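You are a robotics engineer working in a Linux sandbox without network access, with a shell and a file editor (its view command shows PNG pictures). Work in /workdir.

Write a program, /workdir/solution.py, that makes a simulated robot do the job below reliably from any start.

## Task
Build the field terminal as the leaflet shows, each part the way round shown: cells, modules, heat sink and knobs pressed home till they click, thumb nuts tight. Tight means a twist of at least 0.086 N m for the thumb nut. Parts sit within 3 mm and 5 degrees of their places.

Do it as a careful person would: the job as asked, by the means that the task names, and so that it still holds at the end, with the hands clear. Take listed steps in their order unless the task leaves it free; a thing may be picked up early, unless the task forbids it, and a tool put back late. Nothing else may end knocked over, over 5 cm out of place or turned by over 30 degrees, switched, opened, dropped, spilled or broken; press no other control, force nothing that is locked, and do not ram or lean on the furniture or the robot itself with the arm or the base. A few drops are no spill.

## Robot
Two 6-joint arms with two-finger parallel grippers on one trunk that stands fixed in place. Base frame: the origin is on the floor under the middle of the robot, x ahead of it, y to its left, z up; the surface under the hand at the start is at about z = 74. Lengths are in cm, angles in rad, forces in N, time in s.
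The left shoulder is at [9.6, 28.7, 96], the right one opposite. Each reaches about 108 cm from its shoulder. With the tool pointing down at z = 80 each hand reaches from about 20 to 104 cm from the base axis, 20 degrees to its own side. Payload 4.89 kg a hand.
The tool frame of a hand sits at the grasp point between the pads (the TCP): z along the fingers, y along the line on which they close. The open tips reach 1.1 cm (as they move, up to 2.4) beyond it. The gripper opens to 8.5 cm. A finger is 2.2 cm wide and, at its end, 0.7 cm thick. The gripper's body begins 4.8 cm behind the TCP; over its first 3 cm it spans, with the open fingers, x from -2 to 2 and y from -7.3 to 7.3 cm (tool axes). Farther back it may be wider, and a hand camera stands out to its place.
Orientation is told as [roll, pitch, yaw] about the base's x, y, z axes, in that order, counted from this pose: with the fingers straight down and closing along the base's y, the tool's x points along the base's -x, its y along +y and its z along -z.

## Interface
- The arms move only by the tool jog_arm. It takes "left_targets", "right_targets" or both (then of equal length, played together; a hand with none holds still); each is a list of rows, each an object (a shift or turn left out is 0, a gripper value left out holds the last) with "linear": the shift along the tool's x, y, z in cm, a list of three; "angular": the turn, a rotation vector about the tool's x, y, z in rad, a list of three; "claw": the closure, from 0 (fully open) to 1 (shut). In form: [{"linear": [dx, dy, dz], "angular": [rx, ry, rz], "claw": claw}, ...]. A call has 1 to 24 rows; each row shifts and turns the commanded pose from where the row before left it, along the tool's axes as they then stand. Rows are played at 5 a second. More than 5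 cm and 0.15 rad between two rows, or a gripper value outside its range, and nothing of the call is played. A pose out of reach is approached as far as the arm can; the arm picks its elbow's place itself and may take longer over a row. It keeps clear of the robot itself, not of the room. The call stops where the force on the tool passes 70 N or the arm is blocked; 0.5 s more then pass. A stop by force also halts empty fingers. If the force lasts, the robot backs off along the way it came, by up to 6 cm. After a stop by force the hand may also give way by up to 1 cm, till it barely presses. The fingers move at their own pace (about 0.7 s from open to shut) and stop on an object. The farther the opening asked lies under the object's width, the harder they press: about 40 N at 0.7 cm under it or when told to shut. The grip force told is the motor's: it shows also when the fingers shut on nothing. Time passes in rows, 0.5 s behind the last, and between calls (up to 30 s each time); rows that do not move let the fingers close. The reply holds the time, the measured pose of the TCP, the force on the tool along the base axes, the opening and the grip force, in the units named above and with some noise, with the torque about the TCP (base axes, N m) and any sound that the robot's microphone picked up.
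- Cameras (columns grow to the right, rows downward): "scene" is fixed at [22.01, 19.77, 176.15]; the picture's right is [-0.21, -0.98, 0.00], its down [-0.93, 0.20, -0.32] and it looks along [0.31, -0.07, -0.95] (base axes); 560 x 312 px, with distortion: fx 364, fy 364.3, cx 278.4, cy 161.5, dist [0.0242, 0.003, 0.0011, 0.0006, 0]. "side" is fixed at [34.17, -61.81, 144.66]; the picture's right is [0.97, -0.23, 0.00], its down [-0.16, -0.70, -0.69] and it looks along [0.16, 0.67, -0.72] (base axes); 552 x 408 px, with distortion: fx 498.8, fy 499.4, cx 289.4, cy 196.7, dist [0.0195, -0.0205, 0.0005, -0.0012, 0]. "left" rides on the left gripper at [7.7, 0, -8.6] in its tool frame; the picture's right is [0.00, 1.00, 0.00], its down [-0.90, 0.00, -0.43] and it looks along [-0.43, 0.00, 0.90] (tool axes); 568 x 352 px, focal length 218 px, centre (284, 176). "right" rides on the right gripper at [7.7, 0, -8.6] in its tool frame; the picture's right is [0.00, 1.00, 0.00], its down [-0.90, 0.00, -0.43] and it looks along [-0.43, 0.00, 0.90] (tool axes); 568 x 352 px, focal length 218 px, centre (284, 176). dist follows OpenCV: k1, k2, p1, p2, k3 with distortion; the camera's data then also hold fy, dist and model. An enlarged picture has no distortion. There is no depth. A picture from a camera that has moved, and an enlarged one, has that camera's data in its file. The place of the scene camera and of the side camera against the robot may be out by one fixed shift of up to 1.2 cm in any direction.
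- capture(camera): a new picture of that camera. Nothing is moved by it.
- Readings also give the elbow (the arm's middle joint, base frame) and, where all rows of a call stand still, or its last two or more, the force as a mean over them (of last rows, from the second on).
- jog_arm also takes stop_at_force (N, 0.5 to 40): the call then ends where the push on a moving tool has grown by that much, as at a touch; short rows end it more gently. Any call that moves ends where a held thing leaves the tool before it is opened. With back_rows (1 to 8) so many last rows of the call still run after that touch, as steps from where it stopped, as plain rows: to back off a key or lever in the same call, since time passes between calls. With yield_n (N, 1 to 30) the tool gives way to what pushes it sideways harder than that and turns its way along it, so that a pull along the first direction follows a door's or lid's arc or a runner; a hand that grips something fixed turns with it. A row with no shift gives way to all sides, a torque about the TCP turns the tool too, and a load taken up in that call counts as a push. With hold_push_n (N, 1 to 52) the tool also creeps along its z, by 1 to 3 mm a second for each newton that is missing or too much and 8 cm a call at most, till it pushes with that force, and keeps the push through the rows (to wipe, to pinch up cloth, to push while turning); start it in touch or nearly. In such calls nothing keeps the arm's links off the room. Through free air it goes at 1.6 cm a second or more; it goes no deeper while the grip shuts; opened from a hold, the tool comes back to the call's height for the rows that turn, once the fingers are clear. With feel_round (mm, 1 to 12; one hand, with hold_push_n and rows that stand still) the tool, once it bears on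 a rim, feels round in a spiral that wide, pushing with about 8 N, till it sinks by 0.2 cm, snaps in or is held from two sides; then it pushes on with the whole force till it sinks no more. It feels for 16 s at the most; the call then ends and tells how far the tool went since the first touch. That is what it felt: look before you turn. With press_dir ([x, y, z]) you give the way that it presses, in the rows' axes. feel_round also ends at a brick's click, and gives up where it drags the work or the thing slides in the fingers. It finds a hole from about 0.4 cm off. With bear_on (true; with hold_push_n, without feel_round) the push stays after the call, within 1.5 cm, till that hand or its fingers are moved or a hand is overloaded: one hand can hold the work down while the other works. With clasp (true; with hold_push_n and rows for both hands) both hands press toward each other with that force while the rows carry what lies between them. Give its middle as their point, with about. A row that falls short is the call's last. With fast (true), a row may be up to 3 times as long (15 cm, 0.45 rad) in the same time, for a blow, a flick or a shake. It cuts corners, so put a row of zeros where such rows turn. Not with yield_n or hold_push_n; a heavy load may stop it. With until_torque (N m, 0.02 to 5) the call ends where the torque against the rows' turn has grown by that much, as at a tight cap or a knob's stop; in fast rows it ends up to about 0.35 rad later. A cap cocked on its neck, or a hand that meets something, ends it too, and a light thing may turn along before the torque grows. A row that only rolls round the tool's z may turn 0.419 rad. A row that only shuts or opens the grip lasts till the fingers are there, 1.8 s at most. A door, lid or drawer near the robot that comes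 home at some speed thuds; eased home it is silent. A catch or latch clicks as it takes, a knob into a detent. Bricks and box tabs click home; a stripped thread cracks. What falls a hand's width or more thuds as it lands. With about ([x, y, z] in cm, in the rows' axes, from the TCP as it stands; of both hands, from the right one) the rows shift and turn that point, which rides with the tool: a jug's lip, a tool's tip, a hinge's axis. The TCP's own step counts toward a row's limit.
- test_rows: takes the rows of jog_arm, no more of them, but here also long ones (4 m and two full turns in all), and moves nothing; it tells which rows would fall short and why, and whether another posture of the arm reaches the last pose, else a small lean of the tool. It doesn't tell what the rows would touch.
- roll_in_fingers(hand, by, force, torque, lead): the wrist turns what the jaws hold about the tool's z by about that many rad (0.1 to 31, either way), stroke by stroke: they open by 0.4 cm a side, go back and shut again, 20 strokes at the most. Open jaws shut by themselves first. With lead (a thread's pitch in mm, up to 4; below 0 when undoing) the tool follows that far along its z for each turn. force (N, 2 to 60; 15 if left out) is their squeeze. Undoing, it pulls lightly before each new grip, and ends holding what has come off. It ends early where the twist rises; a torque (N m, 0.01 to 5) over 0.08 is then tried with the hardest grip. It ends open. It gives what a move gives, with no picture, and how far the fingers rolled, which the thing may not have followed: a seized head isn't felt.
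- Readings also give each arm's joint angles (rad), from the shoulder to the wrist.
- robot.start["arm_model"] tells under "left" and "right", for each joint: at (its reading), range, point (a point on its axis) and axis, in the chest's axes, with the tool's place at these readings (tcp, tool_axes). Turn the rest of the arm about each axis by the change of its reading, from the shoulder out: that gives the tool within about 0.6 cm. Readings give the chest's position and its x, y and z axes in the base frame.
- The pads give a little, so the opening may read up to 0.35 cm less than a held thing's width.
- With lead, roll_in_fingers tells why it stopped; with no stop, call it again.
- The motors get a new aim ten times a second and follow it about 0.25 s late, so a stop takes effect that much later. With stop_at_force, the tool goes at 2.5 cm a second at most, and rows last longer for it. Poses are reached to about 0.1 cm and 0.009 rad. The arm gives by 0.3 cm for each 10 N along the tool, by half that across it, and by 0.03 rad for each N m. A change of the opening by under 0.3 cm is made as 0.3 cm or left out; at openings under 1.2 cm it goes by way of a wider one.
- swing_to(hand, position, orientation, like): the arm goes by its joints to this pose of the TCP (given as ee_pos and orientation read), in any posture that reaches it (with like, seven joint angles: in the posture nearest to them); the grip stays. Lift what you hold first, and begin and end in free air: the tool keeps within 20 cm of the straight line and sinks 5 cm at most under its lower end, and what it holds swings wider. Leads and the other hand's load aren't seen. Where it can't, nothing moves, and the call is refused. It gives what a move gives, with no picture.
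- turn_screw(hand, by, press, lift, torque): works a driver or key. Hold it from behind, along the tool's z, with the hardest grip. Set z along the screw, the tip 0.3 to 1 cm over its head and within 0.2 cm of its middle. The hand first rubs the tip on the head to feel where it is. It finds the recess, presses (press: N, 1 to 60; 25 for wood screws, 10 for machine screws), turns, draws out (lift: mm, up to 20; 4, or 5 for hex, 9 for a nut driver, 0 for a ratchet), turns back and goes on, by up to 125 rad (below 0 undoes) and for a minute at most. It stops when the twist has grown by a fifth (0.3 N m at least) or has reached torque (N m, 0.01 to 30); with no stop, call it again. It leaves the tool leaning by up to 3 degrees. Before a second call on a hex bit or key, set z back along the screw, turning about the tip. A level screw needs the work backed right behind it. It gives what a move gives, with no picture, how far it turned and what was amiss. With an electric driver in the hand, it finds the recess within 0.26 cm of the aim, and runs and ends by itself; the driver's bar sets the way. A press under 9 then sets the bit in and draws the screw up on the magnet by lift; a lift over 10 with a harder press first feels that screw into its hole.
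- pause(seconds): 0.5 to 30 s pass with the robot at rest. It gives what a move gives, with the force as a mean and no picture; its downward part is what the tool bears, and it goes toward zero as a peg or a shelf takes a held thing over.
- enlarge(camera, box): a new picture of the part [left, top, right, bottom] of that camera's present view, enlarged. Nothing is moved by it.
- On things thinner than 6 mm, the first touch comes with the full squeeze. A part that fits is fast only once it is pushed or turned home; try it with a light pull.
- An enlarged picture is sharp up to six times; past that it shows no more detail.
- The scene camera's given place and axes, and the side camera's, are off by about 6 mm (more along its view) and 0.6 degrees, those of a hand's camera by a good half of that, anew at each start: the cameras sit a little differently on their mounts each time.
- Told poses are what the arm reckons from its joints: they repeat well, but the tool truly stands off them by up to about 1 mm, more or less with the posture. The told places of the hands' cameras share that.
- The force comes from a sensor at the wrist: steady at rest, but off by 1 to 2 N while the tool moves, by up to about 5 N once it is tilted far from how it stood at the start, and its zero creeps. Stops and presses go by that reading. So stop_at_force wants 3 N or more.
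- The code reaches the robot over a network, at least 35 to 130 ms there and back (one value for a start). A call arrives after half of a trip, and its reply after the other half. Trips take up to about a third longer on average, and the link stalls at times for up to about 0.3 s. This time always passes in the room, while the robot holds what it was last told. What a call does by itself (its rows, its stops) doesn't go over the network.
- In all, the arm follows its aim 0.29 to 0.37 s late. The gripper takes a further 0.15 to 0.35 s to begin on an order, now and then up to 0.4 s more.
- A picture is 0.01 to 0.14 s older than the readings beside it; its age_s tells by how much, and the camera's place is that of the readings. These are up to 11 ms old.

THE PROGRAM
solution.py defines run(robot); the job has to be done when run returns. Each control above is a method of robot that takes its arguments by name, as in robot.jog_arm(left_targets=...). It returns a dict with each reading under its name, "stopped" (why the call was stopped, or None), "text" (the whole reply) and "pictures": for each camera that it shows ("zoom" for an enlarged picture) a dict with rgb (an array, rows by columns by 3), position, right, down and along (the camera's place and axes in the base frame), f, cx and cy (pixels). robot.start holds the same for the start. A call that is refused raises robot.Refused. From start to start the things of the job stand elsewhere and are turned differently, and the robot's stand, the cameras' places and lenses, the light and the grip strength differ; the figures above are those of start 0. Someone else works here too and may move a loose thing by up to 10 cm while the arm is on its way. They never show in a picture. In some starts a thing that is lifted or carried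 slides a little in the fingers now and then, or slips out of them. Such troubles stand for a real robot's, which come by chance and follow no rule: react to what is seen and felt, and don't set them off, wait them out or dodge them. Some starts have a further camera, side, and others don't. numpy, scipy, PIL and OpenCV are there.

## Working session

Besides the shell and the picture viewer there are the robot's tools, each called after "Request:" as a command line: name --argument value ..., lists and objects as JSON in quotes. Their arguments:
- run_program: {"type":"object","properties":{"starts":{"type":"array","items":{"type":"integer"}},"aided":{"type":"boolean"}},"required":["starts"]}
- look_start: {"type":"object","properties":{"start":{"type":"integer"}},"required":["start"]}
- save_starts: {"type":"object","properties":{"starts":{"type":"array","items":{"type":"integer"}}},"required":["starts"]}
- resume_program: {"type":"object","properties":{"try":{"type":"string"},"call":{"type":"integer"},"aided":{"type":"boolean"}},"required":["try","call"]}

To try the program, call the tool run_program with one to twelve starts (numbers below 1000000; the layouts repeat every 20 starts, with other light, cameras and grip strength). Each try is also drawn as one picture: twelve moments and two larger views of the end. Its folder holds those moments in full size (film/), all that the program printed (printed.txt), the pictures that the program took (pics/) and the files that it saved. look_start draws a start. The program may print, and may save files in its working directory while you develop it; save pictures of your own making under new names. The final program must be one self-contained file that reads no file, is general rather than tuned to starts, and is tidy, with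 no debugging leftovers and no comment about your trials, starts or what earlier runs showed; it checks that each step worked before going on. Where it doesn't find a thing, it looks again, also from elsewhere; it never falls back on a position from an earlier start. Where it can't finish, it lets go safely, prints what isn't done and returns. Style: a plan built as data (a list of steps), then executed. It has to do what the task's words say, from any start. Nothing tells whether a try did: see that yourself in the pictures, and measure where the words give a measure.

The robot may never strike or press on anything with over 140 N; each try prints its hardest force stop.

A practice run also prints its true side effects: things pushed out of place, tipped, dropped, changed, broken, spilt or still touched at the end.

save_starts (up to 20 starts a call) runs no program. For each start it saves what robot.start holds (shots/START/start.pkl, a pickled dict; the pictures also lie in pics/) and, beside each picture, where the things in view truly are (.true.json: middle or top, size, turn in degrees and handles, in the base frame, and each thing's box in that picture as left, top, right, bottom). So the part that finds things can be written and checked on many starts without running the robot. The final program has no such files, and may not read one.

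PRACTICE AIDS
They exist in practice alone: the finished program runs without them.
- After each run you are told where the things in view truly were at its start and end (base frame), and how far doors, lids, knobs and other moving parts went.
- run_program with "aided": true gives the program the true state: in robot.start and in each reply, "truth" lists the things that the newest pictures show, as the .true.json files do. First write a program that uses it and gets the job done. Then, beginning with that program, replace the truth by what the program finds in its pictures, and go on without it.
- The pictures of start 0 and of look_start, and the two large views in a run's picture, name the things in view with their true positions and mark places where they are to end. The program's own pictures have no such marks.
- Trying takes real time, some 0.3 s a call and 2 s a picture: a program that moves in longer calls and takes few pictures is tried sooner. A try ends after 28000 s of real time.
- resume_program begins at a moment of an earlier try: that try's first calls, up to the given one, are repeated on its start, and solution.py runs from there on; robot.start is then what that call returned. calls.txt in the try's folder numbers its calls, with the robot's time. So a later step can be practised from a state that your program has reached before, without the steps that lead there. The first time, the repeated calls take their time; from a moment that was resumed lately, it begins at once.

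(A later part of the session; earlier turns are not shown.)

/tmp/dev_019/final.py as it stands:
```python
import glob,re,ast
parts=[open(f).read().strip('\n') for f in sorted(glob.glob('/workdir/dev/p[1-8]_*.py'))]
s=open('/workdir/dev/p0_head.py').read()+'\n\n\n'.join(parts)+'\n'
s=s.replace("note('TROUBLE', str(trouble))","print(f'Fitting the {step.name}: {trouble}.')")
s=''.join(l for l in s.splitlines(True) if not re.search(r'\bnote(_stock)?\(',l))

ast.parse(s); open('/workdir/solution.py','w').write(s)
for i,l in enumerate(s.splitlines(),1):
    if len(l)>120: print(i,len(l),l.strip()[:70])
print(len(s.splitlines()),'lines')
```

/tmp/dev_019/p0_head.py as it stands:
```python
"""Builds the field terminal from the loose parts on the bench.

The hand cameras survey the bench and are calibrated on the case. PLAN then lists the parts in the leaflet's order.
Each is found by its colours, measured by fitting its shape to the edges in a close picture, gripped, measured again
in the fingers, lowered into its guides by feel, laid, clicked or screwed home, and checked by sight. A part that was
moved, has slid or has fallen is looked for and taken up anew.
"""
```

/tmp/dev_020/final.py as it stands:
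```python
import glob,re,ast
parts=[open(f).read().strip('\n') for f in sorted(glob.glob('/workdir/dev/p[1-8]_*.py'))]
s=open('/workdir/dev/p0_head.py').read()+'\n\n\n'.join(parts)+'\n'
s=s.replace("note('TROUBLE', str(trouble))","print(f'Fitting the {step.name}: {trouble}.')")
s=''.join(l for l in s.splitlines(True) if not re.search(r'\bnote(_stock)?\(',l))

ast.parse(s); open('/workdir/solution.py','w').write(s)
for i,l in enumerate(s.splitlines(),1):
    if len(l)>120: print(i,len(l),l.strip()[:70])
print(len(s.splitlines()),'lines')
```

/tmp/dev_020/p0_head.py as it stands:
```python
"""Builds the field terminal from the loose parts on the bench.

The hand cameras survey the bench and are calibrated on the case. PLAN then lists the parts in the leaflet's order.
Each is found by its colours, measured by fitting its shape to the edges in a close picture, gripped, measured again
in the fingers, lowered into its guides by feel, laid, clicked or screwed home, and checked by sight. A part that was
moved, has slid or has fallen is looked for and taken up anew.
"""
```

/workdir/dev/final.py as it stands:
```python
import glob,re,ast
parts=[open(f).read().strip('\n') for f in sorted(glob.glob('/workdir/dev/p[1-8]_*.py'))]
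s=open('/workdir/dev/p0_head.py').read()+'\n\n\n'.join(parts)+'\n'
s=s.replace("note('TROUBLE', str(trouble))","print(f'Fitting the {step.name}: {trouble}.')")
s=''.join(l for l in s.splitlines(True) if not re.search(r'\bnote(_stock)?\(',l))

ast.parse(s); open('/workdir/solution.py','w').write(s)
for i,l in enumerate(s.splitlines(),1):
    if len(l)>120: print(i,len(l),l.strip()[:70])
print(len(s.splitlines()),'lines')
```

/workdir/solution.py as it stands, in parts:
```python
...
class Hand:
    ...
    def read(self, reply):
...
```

```bash
cd /workdir; sed -n 1,350p dev/p8_job.py
```

```text
# ----------------------------------------------------------------------------
# The work
# ----------------------------------------------------------------------------

STATIONS = [(38, -28), (58, -28), (78, -28), (78, 5), (58, 5), (38, 5), (38, 38), (58, 38), (78, 38)]
OVERVIEW = (114, 0, 454, 211)
CARRY = TABLE + 6.5
COARSE, FINE = ((0.6, 0.4), (0.25, 0.15, 0.1, 0.06)), ((0.3, 0.2), (0.15, 0.1, 0.06))
SIDEWAYS = np.vstack([np.eye(2), -np.eye(2)])
NUDGES = [(0, 0), (0, 0), (0.06, 0.06), (-0.06, 0.06), (-0.06, -0.06), (0.06, -0.06), *0.18 * SIDEWAYS]
TIGHT = 0.15


def freedom(kind, slide, sink, tip, spin):
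    """How far a part's pose may be off, without the turns that leave its look the same."""
    return np.array([slide, slide, sink, 0 if kind is CELL else tip, tip, spin if kind.period else 0])


def best_fit(fits):
    return max(fits, key=lambda result: result[1])


class Job:
    def __init__(self, robot):
        self.bench, self.sounds, self.tried = Bench(), [], []
        self.hands = self.left, self.right = Hand(robot, 'left', self.sounds), Hand(robot, 'right', self.sounds)
        self.hand = self.right

    # Getting about

    def go(self, goal, opening=None):
        """Travels to the goal: gently with a load, and by feel where there is little room."""
        hand = self.hand
        gap, points = self.bench.route(hand, goal)
        guard = {'stop_at_force': 15} if gap < 0.6 or hand.bumped else {}
        hand.move(*points, opening=opening, stride=2.2 if hand.load else 4.5, **guard)

    def use(self, hand):
        if hand is not self.hand:
            self.go(self.hand.rest)
            self.hand = hand

    def lift(self):
        """Straight up, till the fingers and their load are above the case."""
        hand = self.hand
        lowest = apply(hand.aim, list(product((-1.1, 1.1), (0,), (2.6,))))[:, 2].min()
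        if hand.load:
            lowest = min(lowest, hand.load.kind.corners(hand.aim @ hand.load.pose)[:, 2].min())
        if lowest < CARRY - 0.1:
            hand.move(raised(hand.aim, CARRY - lowest), stride=1.5)

    def hover(self, x, y, dx, dy):
        """Takes the camera high above the bench, this far aside of a place that it is to see."""
        pitch = 0.06 - np.arctan2(max(x - 69, 0), 42)
        self.go(camera_at(max(min(x, 69) + dx, 33), y + dy, TABLE + 42, 0, pitch))

    def lookout(self, tool, opening):
        """A pose over the given one from which the camera looks down on the part."""
        poses = [raised(tool @ shift(x=-aside), rise) for aside in (6, 3, 0) for rise in (9, 12, 15)]
        poses = [pose for pose in poses if self.hand.reaches(pose)] or [raised(tool, 8)]
        return max(poses, key=lambda pose: min(self.bench.clearance([pose], opening), 1.5))

    # Looking

    def prepare(self):
        bench = self.bench
        self.left.move(self.left.rest)
        for _ in range(2):
            stations, bench.records = self.photograph()
            for sighting in CASE.sightings(stations)[:2]:
                bench.case = sighting.pose
                if self.calibrate(self.left) and self.calibrate(self.right):
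                    bench.take_stock(stations)
                    note_stock(self.bench)
                    return
        raise Stuck('the case is not to be seen')

    def record(self, case=None):
        return Record(self.hand, self.hand.aim, self.hand.look_at_box(*OVERVIEW), case)

    def photograph(self):
        """Three neighbouring views of each part of the bench, and a record of the first."""
        stations = []
        for x, y in STATIONS:
            self.use(self.left if y > 20 else self.right)
            stations.append([])
            for dx, dy in ((0, 0), (-4, 2), (-2, -3.4)):
                self.hover(x, y, dx, dy)
                stations[-1].append(self.record())
        return [[record.view for record in records] for records in stations], [records[0] for records in stations]

    def record_case(self):
        """Pictures the case as it is now, so that anything that falls into it will stand out."""
        bench = self.bench
        self.go(camera_at(*bench.case[:2, 3], TABLE + 30, 0, 0.06))
        bench.records = [record for record in bench.records if record.case is None] + [self.record(bench.case)]

    def calibrate(self, hand):
        """Finds how the hand's camera sits on its mount, from views all round the case."""
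        bench = self.bench
        self.use(hand)
        for _ in range(2):
            views = []
            middle = bench.case[:3, 3] + (0, 0, 2)
            for yaw, pitch in ((-2.36, 0), (-0.79, 0), (-0.79, -0.45), (0.79, -0.45), (0.79, 0), (2.36, 0)):
                yaw, slant = yaw + hand.wrist_middle(middle), 0.15 - pitch
                sight = np.array([np.cos(yaw) * np.sin(slant), np.sin(yaw) * np.sin(slant), -np.cos(slant)])
                self.go(camera_at(*(middle - 23 * sight), yaw, pitch))
                views.append(hand.look(CASE.corners(bench.case, 0.5), 0))
            x = start = np.r_[np.zeros(6), bench.case[:2, 3], heading(bench.case)]
            spread = np.array([0.5] * 3 + [0.01] * 3 + [2, 2, 0.2])
            for reaches in ((1.2, 0.8, 0.5), (0.3, 0.2, 0.1, 0.06)):
                groups = [Edges(view, CASE.solids, on_table(*x[6:]), 0.3) for view in views]
                x, share = solve(groups, lambda x, view: inv(view.told @ twist(x[:6])) @ on_table(*x[6:]),
                                 x, start, spread, reaches)
                hand.mount[:] = twist(x[:6])
            note('calibrated', hand.side, x, share)
            if share > 0.72:
                bench.case = on_table(*x[6:])
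                return True
            hand.mount[:] = np.eye(4)
            self.search_case()
        return False

    def search_case(self):
        """Looks for the case round the place where it stood."""
        bench, look = self.bench, Look(self.bench.built, TURN, 0.2)
        self.hover(*bench.case[:2, 3], -6, 0)
        view = self.case_view(12)
        place = look.search([view], spread_places(bench.case[:2, 3], 11, look.step, look.yaws[::2]))[1]
        note('searched case', place)
        bench.case = on_table(*place)

    def case_view(self, pad=0.0):
        hand = self.hand
        view = hand.look(apply(self.bench.case, CASE.look.bounds + np.sign(CASE.look.bounds) * (pad, pad, 0)), 0)
        if hand.load:
            view.clutter.append((hand.load.kind.solids, hand.part()))
        return view

    def measure_case(self, views, around=()):
        """Updates the case's pose. False if the views don't show it where it was."""
        bench = self.bench
        level = on_table(*bench.case[:2, 3], heading(bench.case))
        pose, share = fit(views, bench.built, level, (1, 1, 0.15, 0.003, 0.003, 0.1), ((1.0, 0.6),) + FINE, 0.2, around)
        note('  case', six(inv(bench.case) @ pose), share)
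        if share > 0.55:
            bench.case = pose
        return share > 0.55

    def confirm(self, spot):
        """Looks closely at the part or, failing that, at its like nearby. Returns the spot and the view."""
        hand, kind = self.hand, spot.kind
        nearby = [seen for seen in kind.sightings([[hand.look()]], self.bench.hidden)
                  if seen.score > 0.55 and distance(seen.pose, spot.pose) < 12 and not self.bench.known(seen)]
        nearby.sort(key=lambda seen: 0.3 * (distance(seen.pose, spot.pose) > 3) - seen.score)
        note('  nearby', [(round(float(s.score), 2), *s.pose[:2, 3].round(1).tolist()) for s in nearby[:4]])
        for seen in nearby[:2] + [spot]:
            view = hand.look(kind.corners(seen.pose, 1.2))
            if kind.period:
                guess = seen.pose @ turn(z=kind.period * round(heading(inv(seen.pose) @ spot.pose) / kind.period))
            else:
                guess = shift(*seen.pose[:3, 3])
            guesses = [guess, spot.pose] if distance(guess, spot.pose) < 3 else [guess]
            pose, share = self.fit_upright(view, kind, guesses)
            note('  close look', six(inv(spot.pose) @ pose), share)
            if share > 0.68:
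                return Spot(kind, pose, CONFIRMED, sure=True), view
        return None, None

    @staticmethod
    def fit_upright(view, kind, guesses):
        """The pose on the bench, near one of the guesses, that suits the view best, and the share of edges met."""
        def fitted(guess, rounds):
            return fit([view], kind.plain, guess, freedom(kind, 1, 0, 0, 0.2), rounds, 0.1)

        if kind is RADIO:
            guesses = guesses + [guess @ shift(y=2.3) @ turn(z=np.pi) for guess in guesses]
        best = best_fit(fitted(guess, rounds) for guess in guesses for rounds in (COARSE, FINE[1:]))
        for step in (0.2 * kind.look.radius, 0.1 * kind.look.radius):
            if best[1] < 0.9:
                best = best_fit([best] + [fitted(best[0] @ shift(*step * way), FINE) for way in SIDEWAYS])
        return best

    def fit_anyhow(self, views, spot):
        """The spot that suits the views best when the part may also be tilted or lie the other way round."""
        kind, spread, scene = spot.kind, freedom(spot.kind, 0.8, 0.8, 0.3, 0.3), self.bench.scene()
        middle, centre, spacing = shift(*kind.middle), shift(*spot.middle), 0.08 + 0.02 * kind.look.radius

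        def fitted(guess):
            pose, share = fit(views, kind.solids, guess, spread, COARSE, spacing, scene, faint=True)
            seen, whole = (sum(len(Edges(view, kind.solids, pose, spacing, around, True).points) for view in views)
                           for around in (scene, ()))
            sunk = max(TABLE - 0.3 - apply(pose, kind.vertices)[:, 2].min(), 0)
            return pose, share * min(seen / (0.6 * whole + 1), 1) - sunk

        best = fitted(spot.pose)
        if kind.period or abs(spot.pose[2, 2]) < 0.7:
            best = best_fit([best, fitted(centre @ turn(z=np.pi) @ inv(centre) @ spot.pose)])
        leans = [sign * np.eye(3)[axis] for axis in (0, 1) for sign in (1, -1) if spread[3 + axis]]
        for size in (0.5, 0.25):
            best = best_fit([best] + [fitted(best[0] @ middle @ turn(*size * lean) @ inv(middle)) for lean in leans])
        return Spot(kind, *best)

    @staticmethod
    def right_way_up(views, spot):
        """Knobs and nuts look much the same from both ends; the bore or the collar tells which is the underside."""
        kind, middle = spot.kind, shift(*spot.kind.middle)

        def evidence(pose):
            around = [(kind.solids, pose)]
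            count = sum(len(Edges(view, kind.solids[:1], pose, 0.06, around).points) for view in views)
            share = count and fit(views, kind.solids[:1], pose, (0.05, 0.05, 0.03, 0, 0, 0), FINE[1:], 0.06, around)[1]
            note('   underside', tilt(pose), count, share)
            return count * (share - 0.45)

        return replace(spot, pose=max((spot.pose, spot.pose @ middle @ turn(x=np.pi) @ inv(middle)), key=evidence))

    def examine(self, kind, site, change=None):
        """Looks from three sides for a part that may lie anyhow at the site, where it shows as a change.
        Returns its likeliest spot, with the score 0 if there is none."""
        bench, reach = self.bench, 1.5 + 0.5 * kind.look.radius
        if self.hand.sign * site[1] < -14:
            self.use(self.left if self.hand is self.right else self.right)
        views, wide = [], reach + kind.look.radius
        space = apply(on_table(*site[:2], 0), list(product((-wide, wide), (-wide, wide), (0, 4))))
        for dx, dy in ((0, 0), (-12, 9), (-12, -9)):
            self.hover(*site[:2], dx, dy)
            views.append(self.hand.look(space, 0))

        def new(spot):
            possible = spot.score > 0.25 and bench.skyline.gap(spot.middle[None]) > 0 and not bench.known(spot)
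            return possible and (change is None or change.at(spot.middle) > 0.08)

        fits = [(self.fit_anyhow(views, spot), spot) for spot in list(filter(new, kind.strays(views, site, reach)))[:6]]
        for f, s in fits: note('   stray', s.score, s.middle, f.score, f.middle, tilt(f.pose), heading(f.pose), change and change.at(f.middle))
        fits = [(fine, fine.score * rough.score ** 0.3 - 0.01 * tilt(fine.pose)) for fine, rough in fits if new(fine)]
        spot = best_fit(fits + [(Spot(kind, shift(*site), 0.0), 0.0)])[0]
        return self.right_way_up(views, spot) if fits and kind in (KNOB, NUT) else spot

    def compare(self, kind, record):
        """Takes a record's view again, and tells what has changed in it."""
        bench = self.bench
        self.use(record.hand)
        self.go(record.tool)
        view = self.record().view
        if record.case is None:
            return Change(kind, record.view, view, np.eye(4), bench.vacated, CASE.corners(bench.case, 0.3))
        self.measure_case([view])
        return Change(kind, record.view, view, bench.case @ inv(record.case), bench.vacated)

    def search(self, kind, site):
        """Looks for a lost part wherever something has changed, from the site outward, and ever less choosily."""
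        best, visited = Spot(kind, shift(*site), 0.0), []
        for count, record in enumerate(sorted(self.bench.records, key=lambda record: record.remoteness(site))):
            change, enough = self.compare(kind, record), max(0.64 - 0.04 * count, 0.45)
            note('  changes', record.case is not None, [(*p[:2].round(1).tolist(), round(change.at(p), 2)) for p in change.sites()])
            for point in sorted(change.sites(), key=lambda point: np.linalg.norm(point - site)):
                if best.score < 0.76 and all(np.linalg.norm(point - other) > 1.5 for other in visited):
                    visited.append(point)
                    best = max(best, self.examine(kind, point, change), key=lambda spot: spot.score)
            if best.score >= enough:
                break
        return best

    # Picking a part up

    def grasp_for(self, spot):
        """The hand and grip that take this part best, if any does; a grip fit for the case is preferred."""
        bench, choices = self.bench, [(-np.inf, None, None)]
        near = [solid for solid in bench.built
                if np.linalg.norm(apply(bench.case, solid.middle) - spot.middle) < solid.radius + 10]
        case = Solids(near) if near and not spot.sure else None
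        for grip in chain(*(grip.variants(spot) for grip in GRIPS if grip.kind is spot.kind)):
            tool, ground = spot.pose @ grip.pose(), spot.pose @ grip.ground()
            if tilt(tool @ DOWN) > 1.0:
                continue
            poses = [spot.pose @ grip.pose(above) for above in (0, 1, 2, 5, 8)]
            gap = min(bench.clearance(poses, self.opening_for(spot, grip), ignore=spot, case=case),
                      bench.clearance([tool], grip.width, ignore=spot, case=case) + 0.1)
            merit = min(gap, 1.2) + 0.03 * min(gap, 5) + 4 * min(gap - 0.05, 0)
            merit += 0.9 * (grip.fits and spot.sure and not grip.less) - 0.5 * grip.less - 0.3 * bool(grip.aside)
            merit -= 0.3 * abs(wrap(grip.tumble * TURN / 4 + grip.lean)) + 0.3 * tilt(ground) + 0.5 * abs(tool[2, 1])
            merit -= 1.5 * sum(map(grip.resembles, self.tried)) + 6 * max(TABLE - ground[2, 3] - grip.tip - 0.05, 0)
            for hand in self.hands if spot.sure or gap > -1.2 else ():
                if hand.sign * tool[1, 3] > -14 and hand.reaches(raised(tool, 8)):
                    ease = 0.02 * hand.wrist_spare(tool) - 0.3 * (hand.wrist_spare(tool) < 0.25)
                    ease += 0.003 * hand.sign * tool[1, 3] + 0.04 * (hand is self.hand)
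                    choices.append((merit + ease, hand, grip))
        note('  grasp', spot.middle, tilt(spot.pose), *[c[1] and (c[1].side, round(c[2].turn, 2), c[2].tumble, c[2].lean, c[2].less, round(float(c[2].aside), 1), round(float(c[0]), 1)) for c in [max(choices, key=lambda c: c[0])]])
        return max(choices, key=lambda choice: choice[0])[1:]

    @staticmethod
    def opening_for(spot, grip):
        return min(grip.width + (1.4 if spot.sure else 0.9), FULL_OPEN)

    def pick(self, kind):
        """Takes hold of a part of this kind, wherever it lies."""
        bench, surveys = self.bench, 0
        for attempt in range(24):
            if not bench.candidates(kind):
                if surveys == 2:
                    break
                surveys += 1
                sightings = kind.sightings(self.photograph()[0], bench.hidden)
                bench.spots += [spot for spot in sightings if spot.score > 0.4 and not bench.known(spot)][:5]
                bench.spots.append(Spot(kind, bench.case, 0.7, astray=True))
                note_stock(bench)
            spot, choosy = bench.candidates(kind)[0], attempt < 12
            if spot.sure and not choosy:
                spot.sure, spot.score = False, URGENT
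            spot = spot if spot.sure else self.locate(spot, choosy)
            if spot and self.take(spot):
                self.tried.clear()
                return
        raise Stuck(f'no {kind.name} could be picked up')

    def locate(self, expected, choosy):
        """Finds how a part lies whose place is only roughly known. A mere guess has to be borne out well.
        While `choosy`, a part that stands on the bench is left to be measured from close by."""
        bench, kind = self.bench, expected.kind
        spot = (self.search if expected.astray else self.examine)(kind, expected.middle)
        bench.spots.remove(expected)
        leeway = 0.3 if box_gap(spot.middle, bench.case, CASE.look.bounds) < 1 else 0.7
        upright = tilt(spot.pose) < 0.15 and abs(spot.pose[2, 3] - TABLE - kind.lift) < leeway
        note('  located', spot.score, spot.middle, tilt(spot.pose), upright)
        if upright and choosy and spot.score > 0.6:
            return bench.enter(Spot(kind, on_table(*spot.pose[:2, 3], heading(spot.pose), kind.lift), URGENT, True))
        if spot.score > (0.45 if upright or expected.astray or expected.score == URGENT else 0.85):
            return bench.enter(Spot(kind, spot.pose, URGENT))
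        if expected.score == URGENT and not expected.astray:
            bench.lose(kind, expected.pose)
        return None

    def take(self, expected):
        """One try at gripping the part at this spot."""
        bench = self.bench
        hand, grip = self.grasp_for(expected)
        if not hand:
            bench.take_away(expected)
            return False
        self.tried.append(grip)
        self.use(hand)
        if not expected.sure:
            return self.grasp(expected, grip, [])
        opening = self.opening_for(expected, grip)
        self.go(self.lookout(expected.pose @ grip.pose(), opening), opening)
        bench.take_away(expected)
        spot, view = self.confirm(expected)
        bench.enter(spot or Spot(expected.kind, expected.pose, URGENT, astray=True))
```

```bash
cd /workdir; sed -n 351,700p dev/p8_job.py
```

```text
        if not spot or distance(spot.pose, expected.pose) > 1.0 or abs(heading(inv(expected.pose) @ spot.pose)) > 0.2:
            self.tried.clear()
            return False
        return self.grasp(spot, grip, [view])

    def grasp(self, spot, grip, views):
        """Comes down round the part and, if it is still there, shuts the fingers on it."""
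        hand, bench, kind = self.hand, self.bench, spot.kind
        opening, tool = self.opening_for(spot, grip), spot.pose @ grip.pose()
        self.go(spot.pose @ grip.pose(7), opening)
        clear = hand.feel(spot.pose @ grip.pose(1.5), rest=2)
        if not (clear and hand.feel(raised(tool, (hand.aim - hand.pose)[2, 3]), rest=2)):
            note('  touched on the way down', (hand.pose - tool)[:3, 3])
            if spot.sure or distance(hand.pose, tool) > 0.6:
                self.lift()
                return False
            hand.move(raised(hand.aim, 0.1))
        view = hand.look(kind.corners(spot.pose, 0.5))
        slack = freedom(kind, 0.3, 0, 0, 0.05) if spot.sure else freedom(kind, 0.3, 0.3, 0.1, 0.1)
        pose, there = fit([view], kind.solids, spot.pose, slack, FINE, 0.1, bench.scene(), faint=not spot.sure)
        if views:
            pose = fit(views + [view], kind.solids, spot.pose, freedom(kind, 1, 0.1, 0, 0.2), FINE[1:], 0.1)[0]
        note('  at grasp', six(inv(spot.pose) @ pose), 'tool', (hand.pose - tool)[:3, 3], there)
        if there > (0.5 if spot.sure else 0.35):
            hand.fingers(max(grip.width - 1.0, 0.0))
            ready = grip.fits and (spot.sure or kind.large)
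            hand.load = Load(kind, grip, inv(hand.pose) @ pose, tries=2 if ready else 0)
            note('  shut', hand.opening, hand.squeeze, hand.force)
            if hand.holding() and (spot.sure or self.comes_free(spot)):
                bench.take_away(spot)
                self.measure_load()
                return True
            hand.load = None
            hand.fingers(opening)
        self.lift()
        return False

    def comes_free(self, spot):
        """Lifts a part that lay by the case a little, and sets it back if the case comes along."""
        hand, bench, start = self.hand, self.bench, self.hand.aim
        if box_gap(spot.middle, bench.case, CASE.look.bounds) > spot.kind.look.radius + 1:
            return True
        if not hand.play(hand.line(start, raised(start, 1.2), 0.4), rest=2):
            return False
        views, spread = [self.case_view()], (0.5, 0.5, 0.5, 0.08, 0.08, 0.05)
        pose, share = best_fit(fit(views, bench.built, raised(bench.case, by), spread, COARSE, 0.2) for by in (0, 1))
        note('  lifted', six(inv(bench.case) @ pose), share)
        if share < 0.4 or apply(pose @ inv(bench.case), start[:3, 3])[2] < start[2, 3] + 0.6:
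            return True
        hand.feel(start)
        return False

    def measure_load(self, margin=0.7):
        """Updates the pose of the part between the fingers, in which it may have slid.
        Returns the view, or None if that doesn't show the part."""
        hand, kind, scene = self.hand, self.hand.load.kind, self.bench.scene()
        pose = hand.part()
        view = hand.look(kind.corners(pose, margin))

        def fitted(guess, *spread):
            return fit([view], kind.solids, guess, freedom(kind, *spread), FINE, 0.08, scene)

        found = fitted(pose, 0.3, 0.01, 0.003, 0.05)
        sunk = best_fit(fitted(raised(pose, -drop), 0.04, 0.2, 0.003, 0.02) for drop in (0, 0.3, 0.6, -0.3))
        free = fit([view], kind.solids, sunk[0], freedom(kind, 0.4, 0.3, 0.1, 0.05), COARSE, 0.08, scene)
        note('  load', *[f'{six(inv(pose) @ f[0])[:3]}/{f[1]:.2f}' for f in (found, sunk, free)], six(inv(pose) @ free[0])[3:])
        if abs((sunk[0] - pose)[2, 3]) > 0.15 and sunk[1] > found[1] - 0.03:
            found = sunk
        if free[1] > found[1] + (-0.01 if kind.large else 0.08):
            found = free
        if found[1] < 0.5:
            return None
        hand.load.pose = inv(hand.pose) @ found[0]
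        return view

    def put_down(self):
        """Sets the part down where there is room, as upright as the tool can hold it."""
        hand, bench = self.hand, self.bench
        load, kind = hand.load, hand.load.kind
        self.lift()
        place, up = bench.open_place(kind, hand), (DOWN @ load.pose)[:3, 2]
        pitch = np.clip(-np.arctan2(up[0], up[2]), -0.87, 0.87)
        tools = []
        for swing in (0, 1, -1, 2, -2, 3, -3, 4):
            tool = tool_at(0, 0, 0, hand.yaw_of(hand.aim) + swing * TURN / 8, pitch)
            corners = kind.corners(tool @ load.pose)
            tools.append(shift(*(place - np.r_[corners.mean(0)[:2], corners[:, 2].min()])) @ tool)
        tool = max(tools, key=lambda tool: (hand.reaches(raised(tool, 7)) and hand.wrist_spare(tool) > 0.4,
                                            min(bench.clearance([tool], load.grip.width + 1.4), 2)))
        self.go(raised(tool, CARRY - TABLE))
        if hand.feel(raised(tool, 1.8)):
            hand.feel(raised(tool, -0.6), 5, 0.15)
        pose = hand.part()
        note('  put down', pose[:3, 3], tilt(pose), pitch)
        if hand.holding() and tilt(pose) < 0.2 and not (kind.lift or load.grip.tumble):
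            bench.enter(Spot(kind, on_table(*pose[:2, 3], heading(pose)), URGENT, sure=True))
        else:
            bench.enter(Spot(kind, pose, URGENT))
        hand.load = None
        hand.fingers(min(load.grip.width + 1.4, FULL_OPEN))
        self.lift()

    def let_go(self):
        """Puts down whatever is held, or notes where it was lost, and takes the hand up."""
        hand = self.hand
        if hand.holding():
            self.put_down()
        elif hand.load:
            self.bench.lose(hand.load.kind, hand.part())
            hand.load = None
        self.lift()

    def fetch(self, step):
        """Ends holding the part in a grip with which it can be fitted."""
        for _ in range(12):
            if self.hand.holding() and (self.hand.load.tries or self.in_guides(step)):
                return
            self.let_go()
            self.pick(step.kind)
        raise Stuck(f'the {step.name} could not be gripped well')

    # Fitting a part

    def misfit(self, step, pose):
        """How far a part is from its place: sideways, upward and by the angle."""
        kind, middle = step.kind, shift(*step.kind.middle)
        off = inv(self.bench.case @ shift(*step.seat) @ middle) @ pose @ middle
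        slant = abs(np.arcsin(off[2, 0])) if kind is CELL else tilt(off)
        return np.hypot(*off[:2, 3]), off[2, 3], max(slant, abs(wrap(heading(off), kind.period)) if kind.period else 0)

    def in_guides(self, step):
        aside, above, angle = self.misfit(step, self.hand.part())
        return aside < 0.4 and above < step.inside and angle < 0.15

    def seat_for(self, step):
        """The part's pose in the case, turned about its own axis as suits the hand."""
        hand, bench, load = self.hand, self.bench, self.hand.load
        base = shift(*step.seat) @ shift(*step.kind.middle) @ turn(x=step.roll) @ shift(*-step.kind.middle)
        own = 0.0 if step.kind.period else heading(DOWN @ load.pose)

        def merit(seat):
            tool = bench.case @ seat @ inv(load.pose)
            gap = bench.clearance([raised(tool, 6)], hand.opening)
            return min(gap, 1.5) + min(hand.wrist_spare(tool), 0.4) * 5 + 0.1 * hand.wrist_spare(tool)

        return max((base @ turn(z=own + angle) for angle in step.turns), key=merit)

    def approach(self, step):
        """Brings the part over its seat. Returns the seat, and views of the case and the pin from the way there."""
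        hand, bench, load = self.hand, self.bench, self.hand.load
        self.lift()
        for _ in range(3):
            seat = self.seat_for(step)
            tool = bench.case @ seat @ inv(load.pose)
            self.go(self.lookout(raised(tool, CARRY - TABLE - step.seat[2] - 9), hand.opening))
            views = [self.case_view()]
            if self.measure_case(views):
                if step.pin:
                    views.append(hand.look(step.kind.corners(bench.case @ seat, 0.3)))
                self.go(raised(bench.case @ seat @ inv(load.pose), CARRY - TABLE - step.seat[2]))
                return seat, views
            self.search_case()
        raise Trouble('the case is not to be seen')

    def pin_offset(self, step, views):
        """How far the pin that takes the part stands from where the case's pose puts it."""
        hand, bench = self.hand, self.bench
        solids = pin(*step.seat[:2], step.pin, step.seat[2] + 0.1, step.seat[2] + step.entry)
        around = [(PLATE.solids, bench.case @ shift(z=RIM + 0.05))]
        views[-1].clutter.append((step.kind.solids, hand.part()))
        rounds = (0.15, 0.1), (0.08, 0.05)
        pose, share = fit(views, solids, bench.case, (0.1, 0.1, 0.05, 0, 0, 0), rounds, 0.05, around)
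        note('  pin', six(inv(bench.case) @ pose), share)
        return pose @ inv(bench.case) if share > 0.5 else np.eye(4)

    def align(self, goal):
        """Brings the part to this pose. The joints stick a little, so the hand comes in
        the same way each time and corrects its aim by what it missed the time before."""
        hand, load = self.hand, self.hand.load
        aim = goal @ inv(load.pose)
        side = 0.35 * unit(np.cross((0, 0, 1), aim[:3, 3] - hand.base))
        for gain in (1.0, 0.8, 0.7, 0.7, 0.7):
            above = raised(aim, 0.6)
            aside = shift(*side) @ above @ turn(0.015, 0.015, 0.015)
            if not hand.play(hand.line(hand.aim, aside, 1.0) + [aside, above, above, raised(aim, 0.3), aim], rest=2):
                raise Trouble(f'the {hand.side} arm was stopped: {hand.stopped}')
            pose = hand.part()
            miss = (load.kind.corners(pose) - load.kind.corners(goal))[:, :2]
            if np.linalg.norm(miss, axis=1).max() < 0.04 + 0.002 * load.kind.look.radius:
                break
            rest = inv(pose) @ goal
            aim = aim @ load.pose @ twist(gain * np.r_[rest[:3, 3], rotvec(rest)]) @ inv(load.pose)
        note('  align', (pose - goal)[:3, 3], rotvec(pose @ inv(goal)))

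    def push(self, force):
        hand = self.hand
        hand.play([], rest=6, hold_push_n=force, press_dir=(-hand.aim[2, :3]).round(4).tolist())

    def back_out(self, step):
        hand = self.hand
        hand.move(raised(hand.aim, step.entry + 1.0 - self.misfit(step, hand.part())[1]), stride=0.5, rest=0)

    def insert(self, step):
        """Lowers the part into its guides."""
        hand, bench, load = self.hand, self.bench, self.hand.load
        load.tries -= 1
        seat, earlier = self.approach(step)
        for dx, dy in NUDGES:
            if not hand.feel(raised(bench.case @ seat @ inv(load.pose), step.entry + 1.6), rest=2):
                raise Trouble(f'the {step.name} was stopped on its way down: {hand.stopped}')
            view = hand.holding() and self.measure_load(1.3 if step.pin else 0.7)
            if not view:
                load.tries = 0
                raise Trouble(f'the {step.name} is not in the fingers as it should be')
            if not self.measure_case([self.case_view()] + earlier[:1]):
                raise Trouble('the case is not where it was')
            target = shift(dx, dy) @ bench.case @ seat
            if step.pin:
                target = self.pin_offset(step, earlier[1:] + [view]) @ target
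            earlier = []
            self.align(raised(target, step.entry + 0.3))
            hand.feel(raised(hand.aim, (step.hang or -0.3) - step.entry - 0.3), 5, 0.12, rest=2 * bool(step.hang))
            note('  touch', (hand.part() - target)[:3, 3], hand.force)
            if hand.holding() and (step.finish == 'lay' and not step.hang or not self.in_guides(step)):
                self.push(8)
                note('  push', (hand.part() - target)[:3, 3], hand.force)
            if not hand.holding():
                raise Trouble(f'the {step.name} left the fingers')
            if self.in_guides(step) or self.clicked():
                return
            self.back_out(step)
        raise Trouble(f'the {step.name} does not go in')

    def clicked(self):
        return any('snap' in sound or 'click' in sound for sound in self.sounds)

    def lay(self, step):
        self.release(0.4)

    def click(self, step):
        """Presses the part, harder and harder, till it is heard to click."""
        for force in (15, 25, 35, 45):
            if not self.clicked():
                self.push(force)
                note('  push', force, self.misfit(step, self.hand.part())[1], self.hand.force)
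        if not self.clicked():
            self.back_out(step)
            raise Trouble(f'the {step.name} does not click')
        self.release(0.8 if step.pin else 0.4)

    def screw(self, step):
        """Runs the nut down its stud and makes sure that it stands up to the twist."""
        hand, bench, load = self.hand, self.bench, self.hand.load
        for _ in range(7):
            hand.read(hand.call('roll_in_fingers', hand=hand.side, by=25, force=15, torque=TIGHT, lead=0.8))
            hand.aim, stiff = hand.pose, hand.stopped
            if hand.opening < 1.0:
                raise Trouble(f'the {step.name} came off its stud')
            guess = shift(*hand.part()[:3, 3])
            pose, share = fit([hand.look(NUT.corners(guess, 1.0))], NUT.solids, guess, (0.5, 0.5, 0.1, 0, 0, 0),
                              COARSE, 0.08, bench.scene())
            note('  rolled', stiff, six(inv(guess) @ pose), share, 'height', pose[2, 3] - TABLE, guess[2, 3] - TABLE)
            pose = pose if share > 0.5 else guess
            hand.move(tool_at(*pose[:2, 3], pose[2, 3] + load.grip.pose()[2, 3], hand.yaw_of(hand.pose)), stride=0.5)
            load.pose = inv(hand.pose) @ pose
            if stiff and self.resists():
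                return self.release(0.8)
        raise Stuck(f'the {step.name} does not come tight')

    def resists(self):
        hand = self.hand
        if hand.yaw_of(hand.aim) - hand.wrist_middle(hand.aim[:3, 3]) < -2.4:
            hand.move(hand.aim @ turn(z=-1.0))
        hand.fingers(0.0)
        stopped = not hand.play([hand.aim @ turn(z=0.03 * k) for k in range(1, 17)], rest=0, until_torque=TIGHT)
        note('  twist', stopped, hand.opening)
        hand.fingers(hand.load.grip.width + 0.8)
        return stopped

    def release(self, gap):
        hand = self.hand
        width, hand.load = hand.load.grip.width, None
        hand.fingers(width + gap)
        hand.move(hand.aim @ shift(z=-2.5), stride=0.7, rest=0)
        self.lift()

    def inspect(self, step):
        """Checks by sight that the part sits in its place."""
        hand, bench, kind = self.hand, self.bench, step.kind

        def in_place(pose, slack):
            return (np.abs(self.misfit(step, pose)) < slack * np.array([0.25, 0.25, 0.07])).all()

        self.go(self.lookout(raised(hand.aim, -9), hand.opening))
        self.measure_case([self.case_view()], [(kind.solids, bench.case @ shift(*step.seat))])
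        seat = bench.case @ shift(*step.seat)
        pose, share = fit([hand.look(kind.corners(seat, 0.8))], kind.solids, seat, freedom(kind, 0.3, 0.1, 0.05, 0.05),
                          FINE, 0.08, bench.scene())
        note('  seated', six(inv(seat) @ pose), share)
        if share > 0.55 and in_place(pose, 1):
            return
        spot, felt = self.examine(kind, apply(seat, kind.middle)), step.finish != 'lay'
        if in_place(spot.pose, 2.5 if felt else 1) if spot.score > 0.5 else felt:
            return
        bench.lose(kind, seat)
        self.sounds.clear()
        raise Trouble(f'the {step.name} is not in its place')

    def do(self, step):
        self.sounds.clear()
        for attempt in range(9):
            try:
                note('=====', step.name)
                if not attempt:
                    self.record_case()
                self.fetch(step)
                if not self.in_guides(step):
                    self.insert(step)
                {'lay': self.lay, 'click': self.click, 'screw': self.screw}[step.finish](step)
                self.inspect(step)
                return self.bench.add(step)
            except Trouble as trouble:
                note('TROUBLE', str(trouble))
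        raise Stuck(f'the {step.name} could not be fitted')

    def withdraw(self):
        for _ in range(3):
            try:
                self.let_go()
                return self.go(self.hand.rest)
            except Trouble as trouble:
                print(f'While clearing the hands: {trouble}.')


def run(robot):
    job = Job(robot)
    try:
        job.prepare()
        for step in PLAN:
            job.do(step)
    except Exception as reason:
        note(traceback.format_exc()[-700:])
        print(f'Stopped: {reason}.')
    job.withdraw()
    left_over = [step.name for step in PLAN if step not in job.bench.done]
    print('Not done: ' + ', '.join(left_over) if left_over else 'The terminal is built.')
```

```bash
cd /workdir; cat /tmp/n.sh; echo ----; grep -n "touched\|TROUBLE" runs/020_start*/notes.txt | cut -c1-200
```

```text
#!/bin/bash
# compact notes: n.sh RUN [from] [to]
awk -v a=${2:-0} -v b=${3:-99999} '{n=substr($1,2)+0} n>=a&&n<=b' /workdir/runs/$1/notes.txt | grep -v -E "case \[|align|nearby|at grasp|  load|touch \[|push|close look|  pin|HEARD snap| stray |seated.* (0\.[89][0-9]*|1\.0)$|\[\(" | awk '/closer/{if(last==$1)next; last=$1} /=====/{if($0~prev&&prev!=""){next}; prev=$4" "$5" "$6"$"; sub(/ +\$/,"$",prev)} {print}' | sed -E 's/ +/ /g; s/ [0-9]+s\]/]/' | cut -c1-130
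----
runs/020_start62/notes.txt:236:[497 1195s] TROUBLE the left arm was stopped: stopped in row 4 (left hand): the held thing left the tool; the commanded pose is now the measured one
runs/020_start63/notes.txt:277:[580 1431s] TROUBLE the left arm was stopped: stopped in row 7 (left hand): the held thing left the tool; the commanded pose is now the measured one
runs/020_start64/notes.txt:137:[309 554s]   touched on the way down [0.04 0.08 0.45]
runs/020_start69/notes.txt:70:[185 318s] TROUBLE the right arm was stopped: stopped in row 6 (right hand): the held thing left the tool; the commanded pose is now the measured one
```

```bash
cd /workdir; awk '/===== keyboard/{f=1} /===== face plate/{f=0} f' runs/020_start64/notes.txt | cut -c1-220; echo; awk '/===== knob 2/{f=1} /===== thumb nut 1/{f=0} f' runs/020_start69/notes.txt | cut -c1-200
```

```text
[301 539s] ===== keyboard
[303 543s]   grasp [ 36.9  -13.81  74.54] 0.0 ('right', 0.0, 0, 0, 0, 0.0, 2.4)
[305 546s]   nearby [(0.91, 36.7, -13.7)]
[306 546s]   close look [-0.21  0.18 -0.   -0.   -0.   -0.01] 0.98
[309 554s]   touched on the way down [0.04 0.08 0.45]
[310 557s]   grasp [ 36.64 -13.72  74.54] 0.0 ('left', 3.14, 0, 0, 0, 0.0, 2.2)
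[313 566s]   nearby [(0.81, 35.7, -7.5)]
[314 566s]   close look [1.47 6.1  0.   0.   0.   0.03] 0.98
[314 566s]   grasp [35.68 -7.52 74.54] 0.0 ('right', 0.0, 0, 0, 0, 0.0, 2.3)
[317 576s]   nearby [(0.9, 35.6, -7.4)]
[318 576s]   close look [-0.1   0.12 -0.   -0.   -0.   -0.01] 0.98
[322 585s]   at grasp [ 0.   -0.02 -0.01 -0.   -0.   -0.  ] tool [ 0.01  0.06 -0.  ] 0.97
[323 587s]   shut 5.39 22.9 [-0.3  0.1  1.2]
[324 587s]   load [ 0.02  0.06 -0.01]/0.98 [ 0.03  0.05 -0.03]/0.99 [ 0.03  0.05 -0.03]/0.99 [-0.01 -0.   -0.  ]
[327 595s]   case [ 0.12 -0.05 -0.02 -0.   -0.   -0.  ] 0.86
[330 601s]   load [-0.01 -0.03 -0.01]/0.96 [ 0.   -0.03 -0.03]/0.97 [ 0.   -0.02 -0.03]/0.97 [ 0.01  0.   -0.  ]
[331 601s]   case [ 0.   -0.01  0.01 -0.    0.   -0.  ] 0.81
[333 606s]   align [ 0.02 -0.03  0.01] [-0.01 -0.   -0.  ]
[334 610s]   touch [ 0.04 -0.02 -0.02] [0.1 0.4 1.7]
[335 612s]   push [ 0.06 -0.01 -0.05] [-0.9 -0.5  7.4]
[340 619s]   case [ 0.01  0.02 -0.02  0.   -0.    0.  ] 0.84
[341 619s]   seated [-0.02 -0.04  0.01  0.    0.   -0.  ] 0.97

[407 710s] ===== knob 2
[409 713s]   grasp [76.11 14.27 74.69] 0.0 ('left', 0.52, 0, 0, 0, 0.0, 2.3)
[412 723s]   nearby [(0.91, 76.1, 14.1)]
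[413 723s]   close look [ 0.05 -0.1  -0.    0.   -0.    0.  ] 1.0
[417 731s]   at grasp [ 0.01 -0.02 -0.08 -0.   -0.    0.  ] tool [-0.07 -0.06  0.01] 0.99
[418 733s]   shut 1.79 36.7 [-0.3 -0.2  0.2]
[419 733s]   load [ 0.03 -0.05  0.  ]/0.99 [ 0.01 -0.05  0.02]/0.99 [ 0.01 -0.07  0.01]/0.99 [-0.02  0.03 -0.  ]
[422 739s]   case [ 0.06  0.03  0.   -0.    0.   -0.  ] 0.88
[426 744s]   load [0.08 0.04 0.  ]/0.98 [-0.01 -0.01  0.17]/0.99 [-0.   -0.01  0.16]/1.00 [ 0.   -0.01  0.  ]
[427 744s]   case [ 0.03 -0.   -0.01  0.   -0.    0.  ] 0.86
[427 744s]   pin [ 0.01  0.01  0.    0.   -0.   -0.  ] 0.93
[431 753s]   align [ 0.    0.   -0.02] [-0. -0. -0.]
[432 755s]   touch [-0.01  0.01  0.88] [-0.5 -0.1  0.8]
[433 757s]   push [-0.02  0.01  0.87] [-2.6  1.2  9.4]
[436 760s]   load [-0.   -0.02 -0.  ]/0.92 [ 0.03  0.01 -0.11]/0.96 [ 0.07  0.03 -0.15]/0.95 [-0.01 -0.   -0.  ]
[437 760s]   case [ 0.04 -0.01 -0.05  0.   -0.   -0.  ] 0.86
[437 760s]   pin [ 0.02  0.01  0.    0.   -0.    0.  ] 0.97
[439 765s]   align [-0.02 -0.   -0.2 ] [ 0.  0. -0.]
[440 766s]   touch [-0.03  0.01  0.9 ] [-0.4  0.1  0.9]
[441 768s]   push [-0.03 -0.    0.88] [-2.7  1.3  9.5]
[444 771s]   load [-0.    0.02 -0.  ]/0.99 [-0.    0.01  0.01]/0.99 [ 0.01  0.05 -0.06]/1.00 [-0.01 -0.    0.  ]
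[445 771s]   case [ 0.01 -0.    0.01  0.   -0.    0.  ] 0.86
[445 771s]   pin [ 0.03  0.02  0.   -0.   -0.    0.  ] 0.97
[446 774s]   align [-0.03  0.02 -0.22] [-0.01  0.   -0.  ]
[447 775s]   touch [-0.03  0.03  0.92] [-0.9  0.2  1.5]
[448 777s]   push [-0.04  0.03  0.91] [-2.3  0.8  7.5]
[451 780s]   load [ 0.01  0.01 -0.  ]/0.97 [ 0.01  0.01 -0.02]/0.95 [ 0.04  0.04 -0.07]/0.95 [0.   0.01 0.  ]
[452 780s]   case [-0.    0.01  0.01 -0.   -0.   -0.  ] 0.86
[452 780s]   pin [0.01 0.03 0.   0.   0.   0.  ] 0.98
[455 787s]   align [ 0.04  0.01 -0.05] [ 0. -0.  0.]
[456 790s]   touch [ 0.05 -0.01  0.29] [-0.4 -0.3  1.4]
[457 792s]   push 15 0.27 [-4.7  1.8 16.6]
[458 794s]    HEARD snap
[458 794s]   push 25 0.12 [-6.1  2.5 23.9]
[462 800s]   case [-0.06  0.01  0.04 -0.    0.01 -0.  ] 0.88
[463 800s]   seated [ 0.   -0.01 -0.04 -0.01  0.01  0.  ] 0.95
```

```bash
cd /workdir; python3 dev/final.py; wc -l solution.py; grep -n "note\|traceback\|open(\|truth" solution.py | head; python3 -c "import ast;ast.parse(open('solution.py').read())"; cp solution.py /tmp/clean_021.py
```

```text
1928 lines
1928 solution.py
1696:        """Puts down whatever is held, or notes where it was lost, and takes the hand up."""
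```

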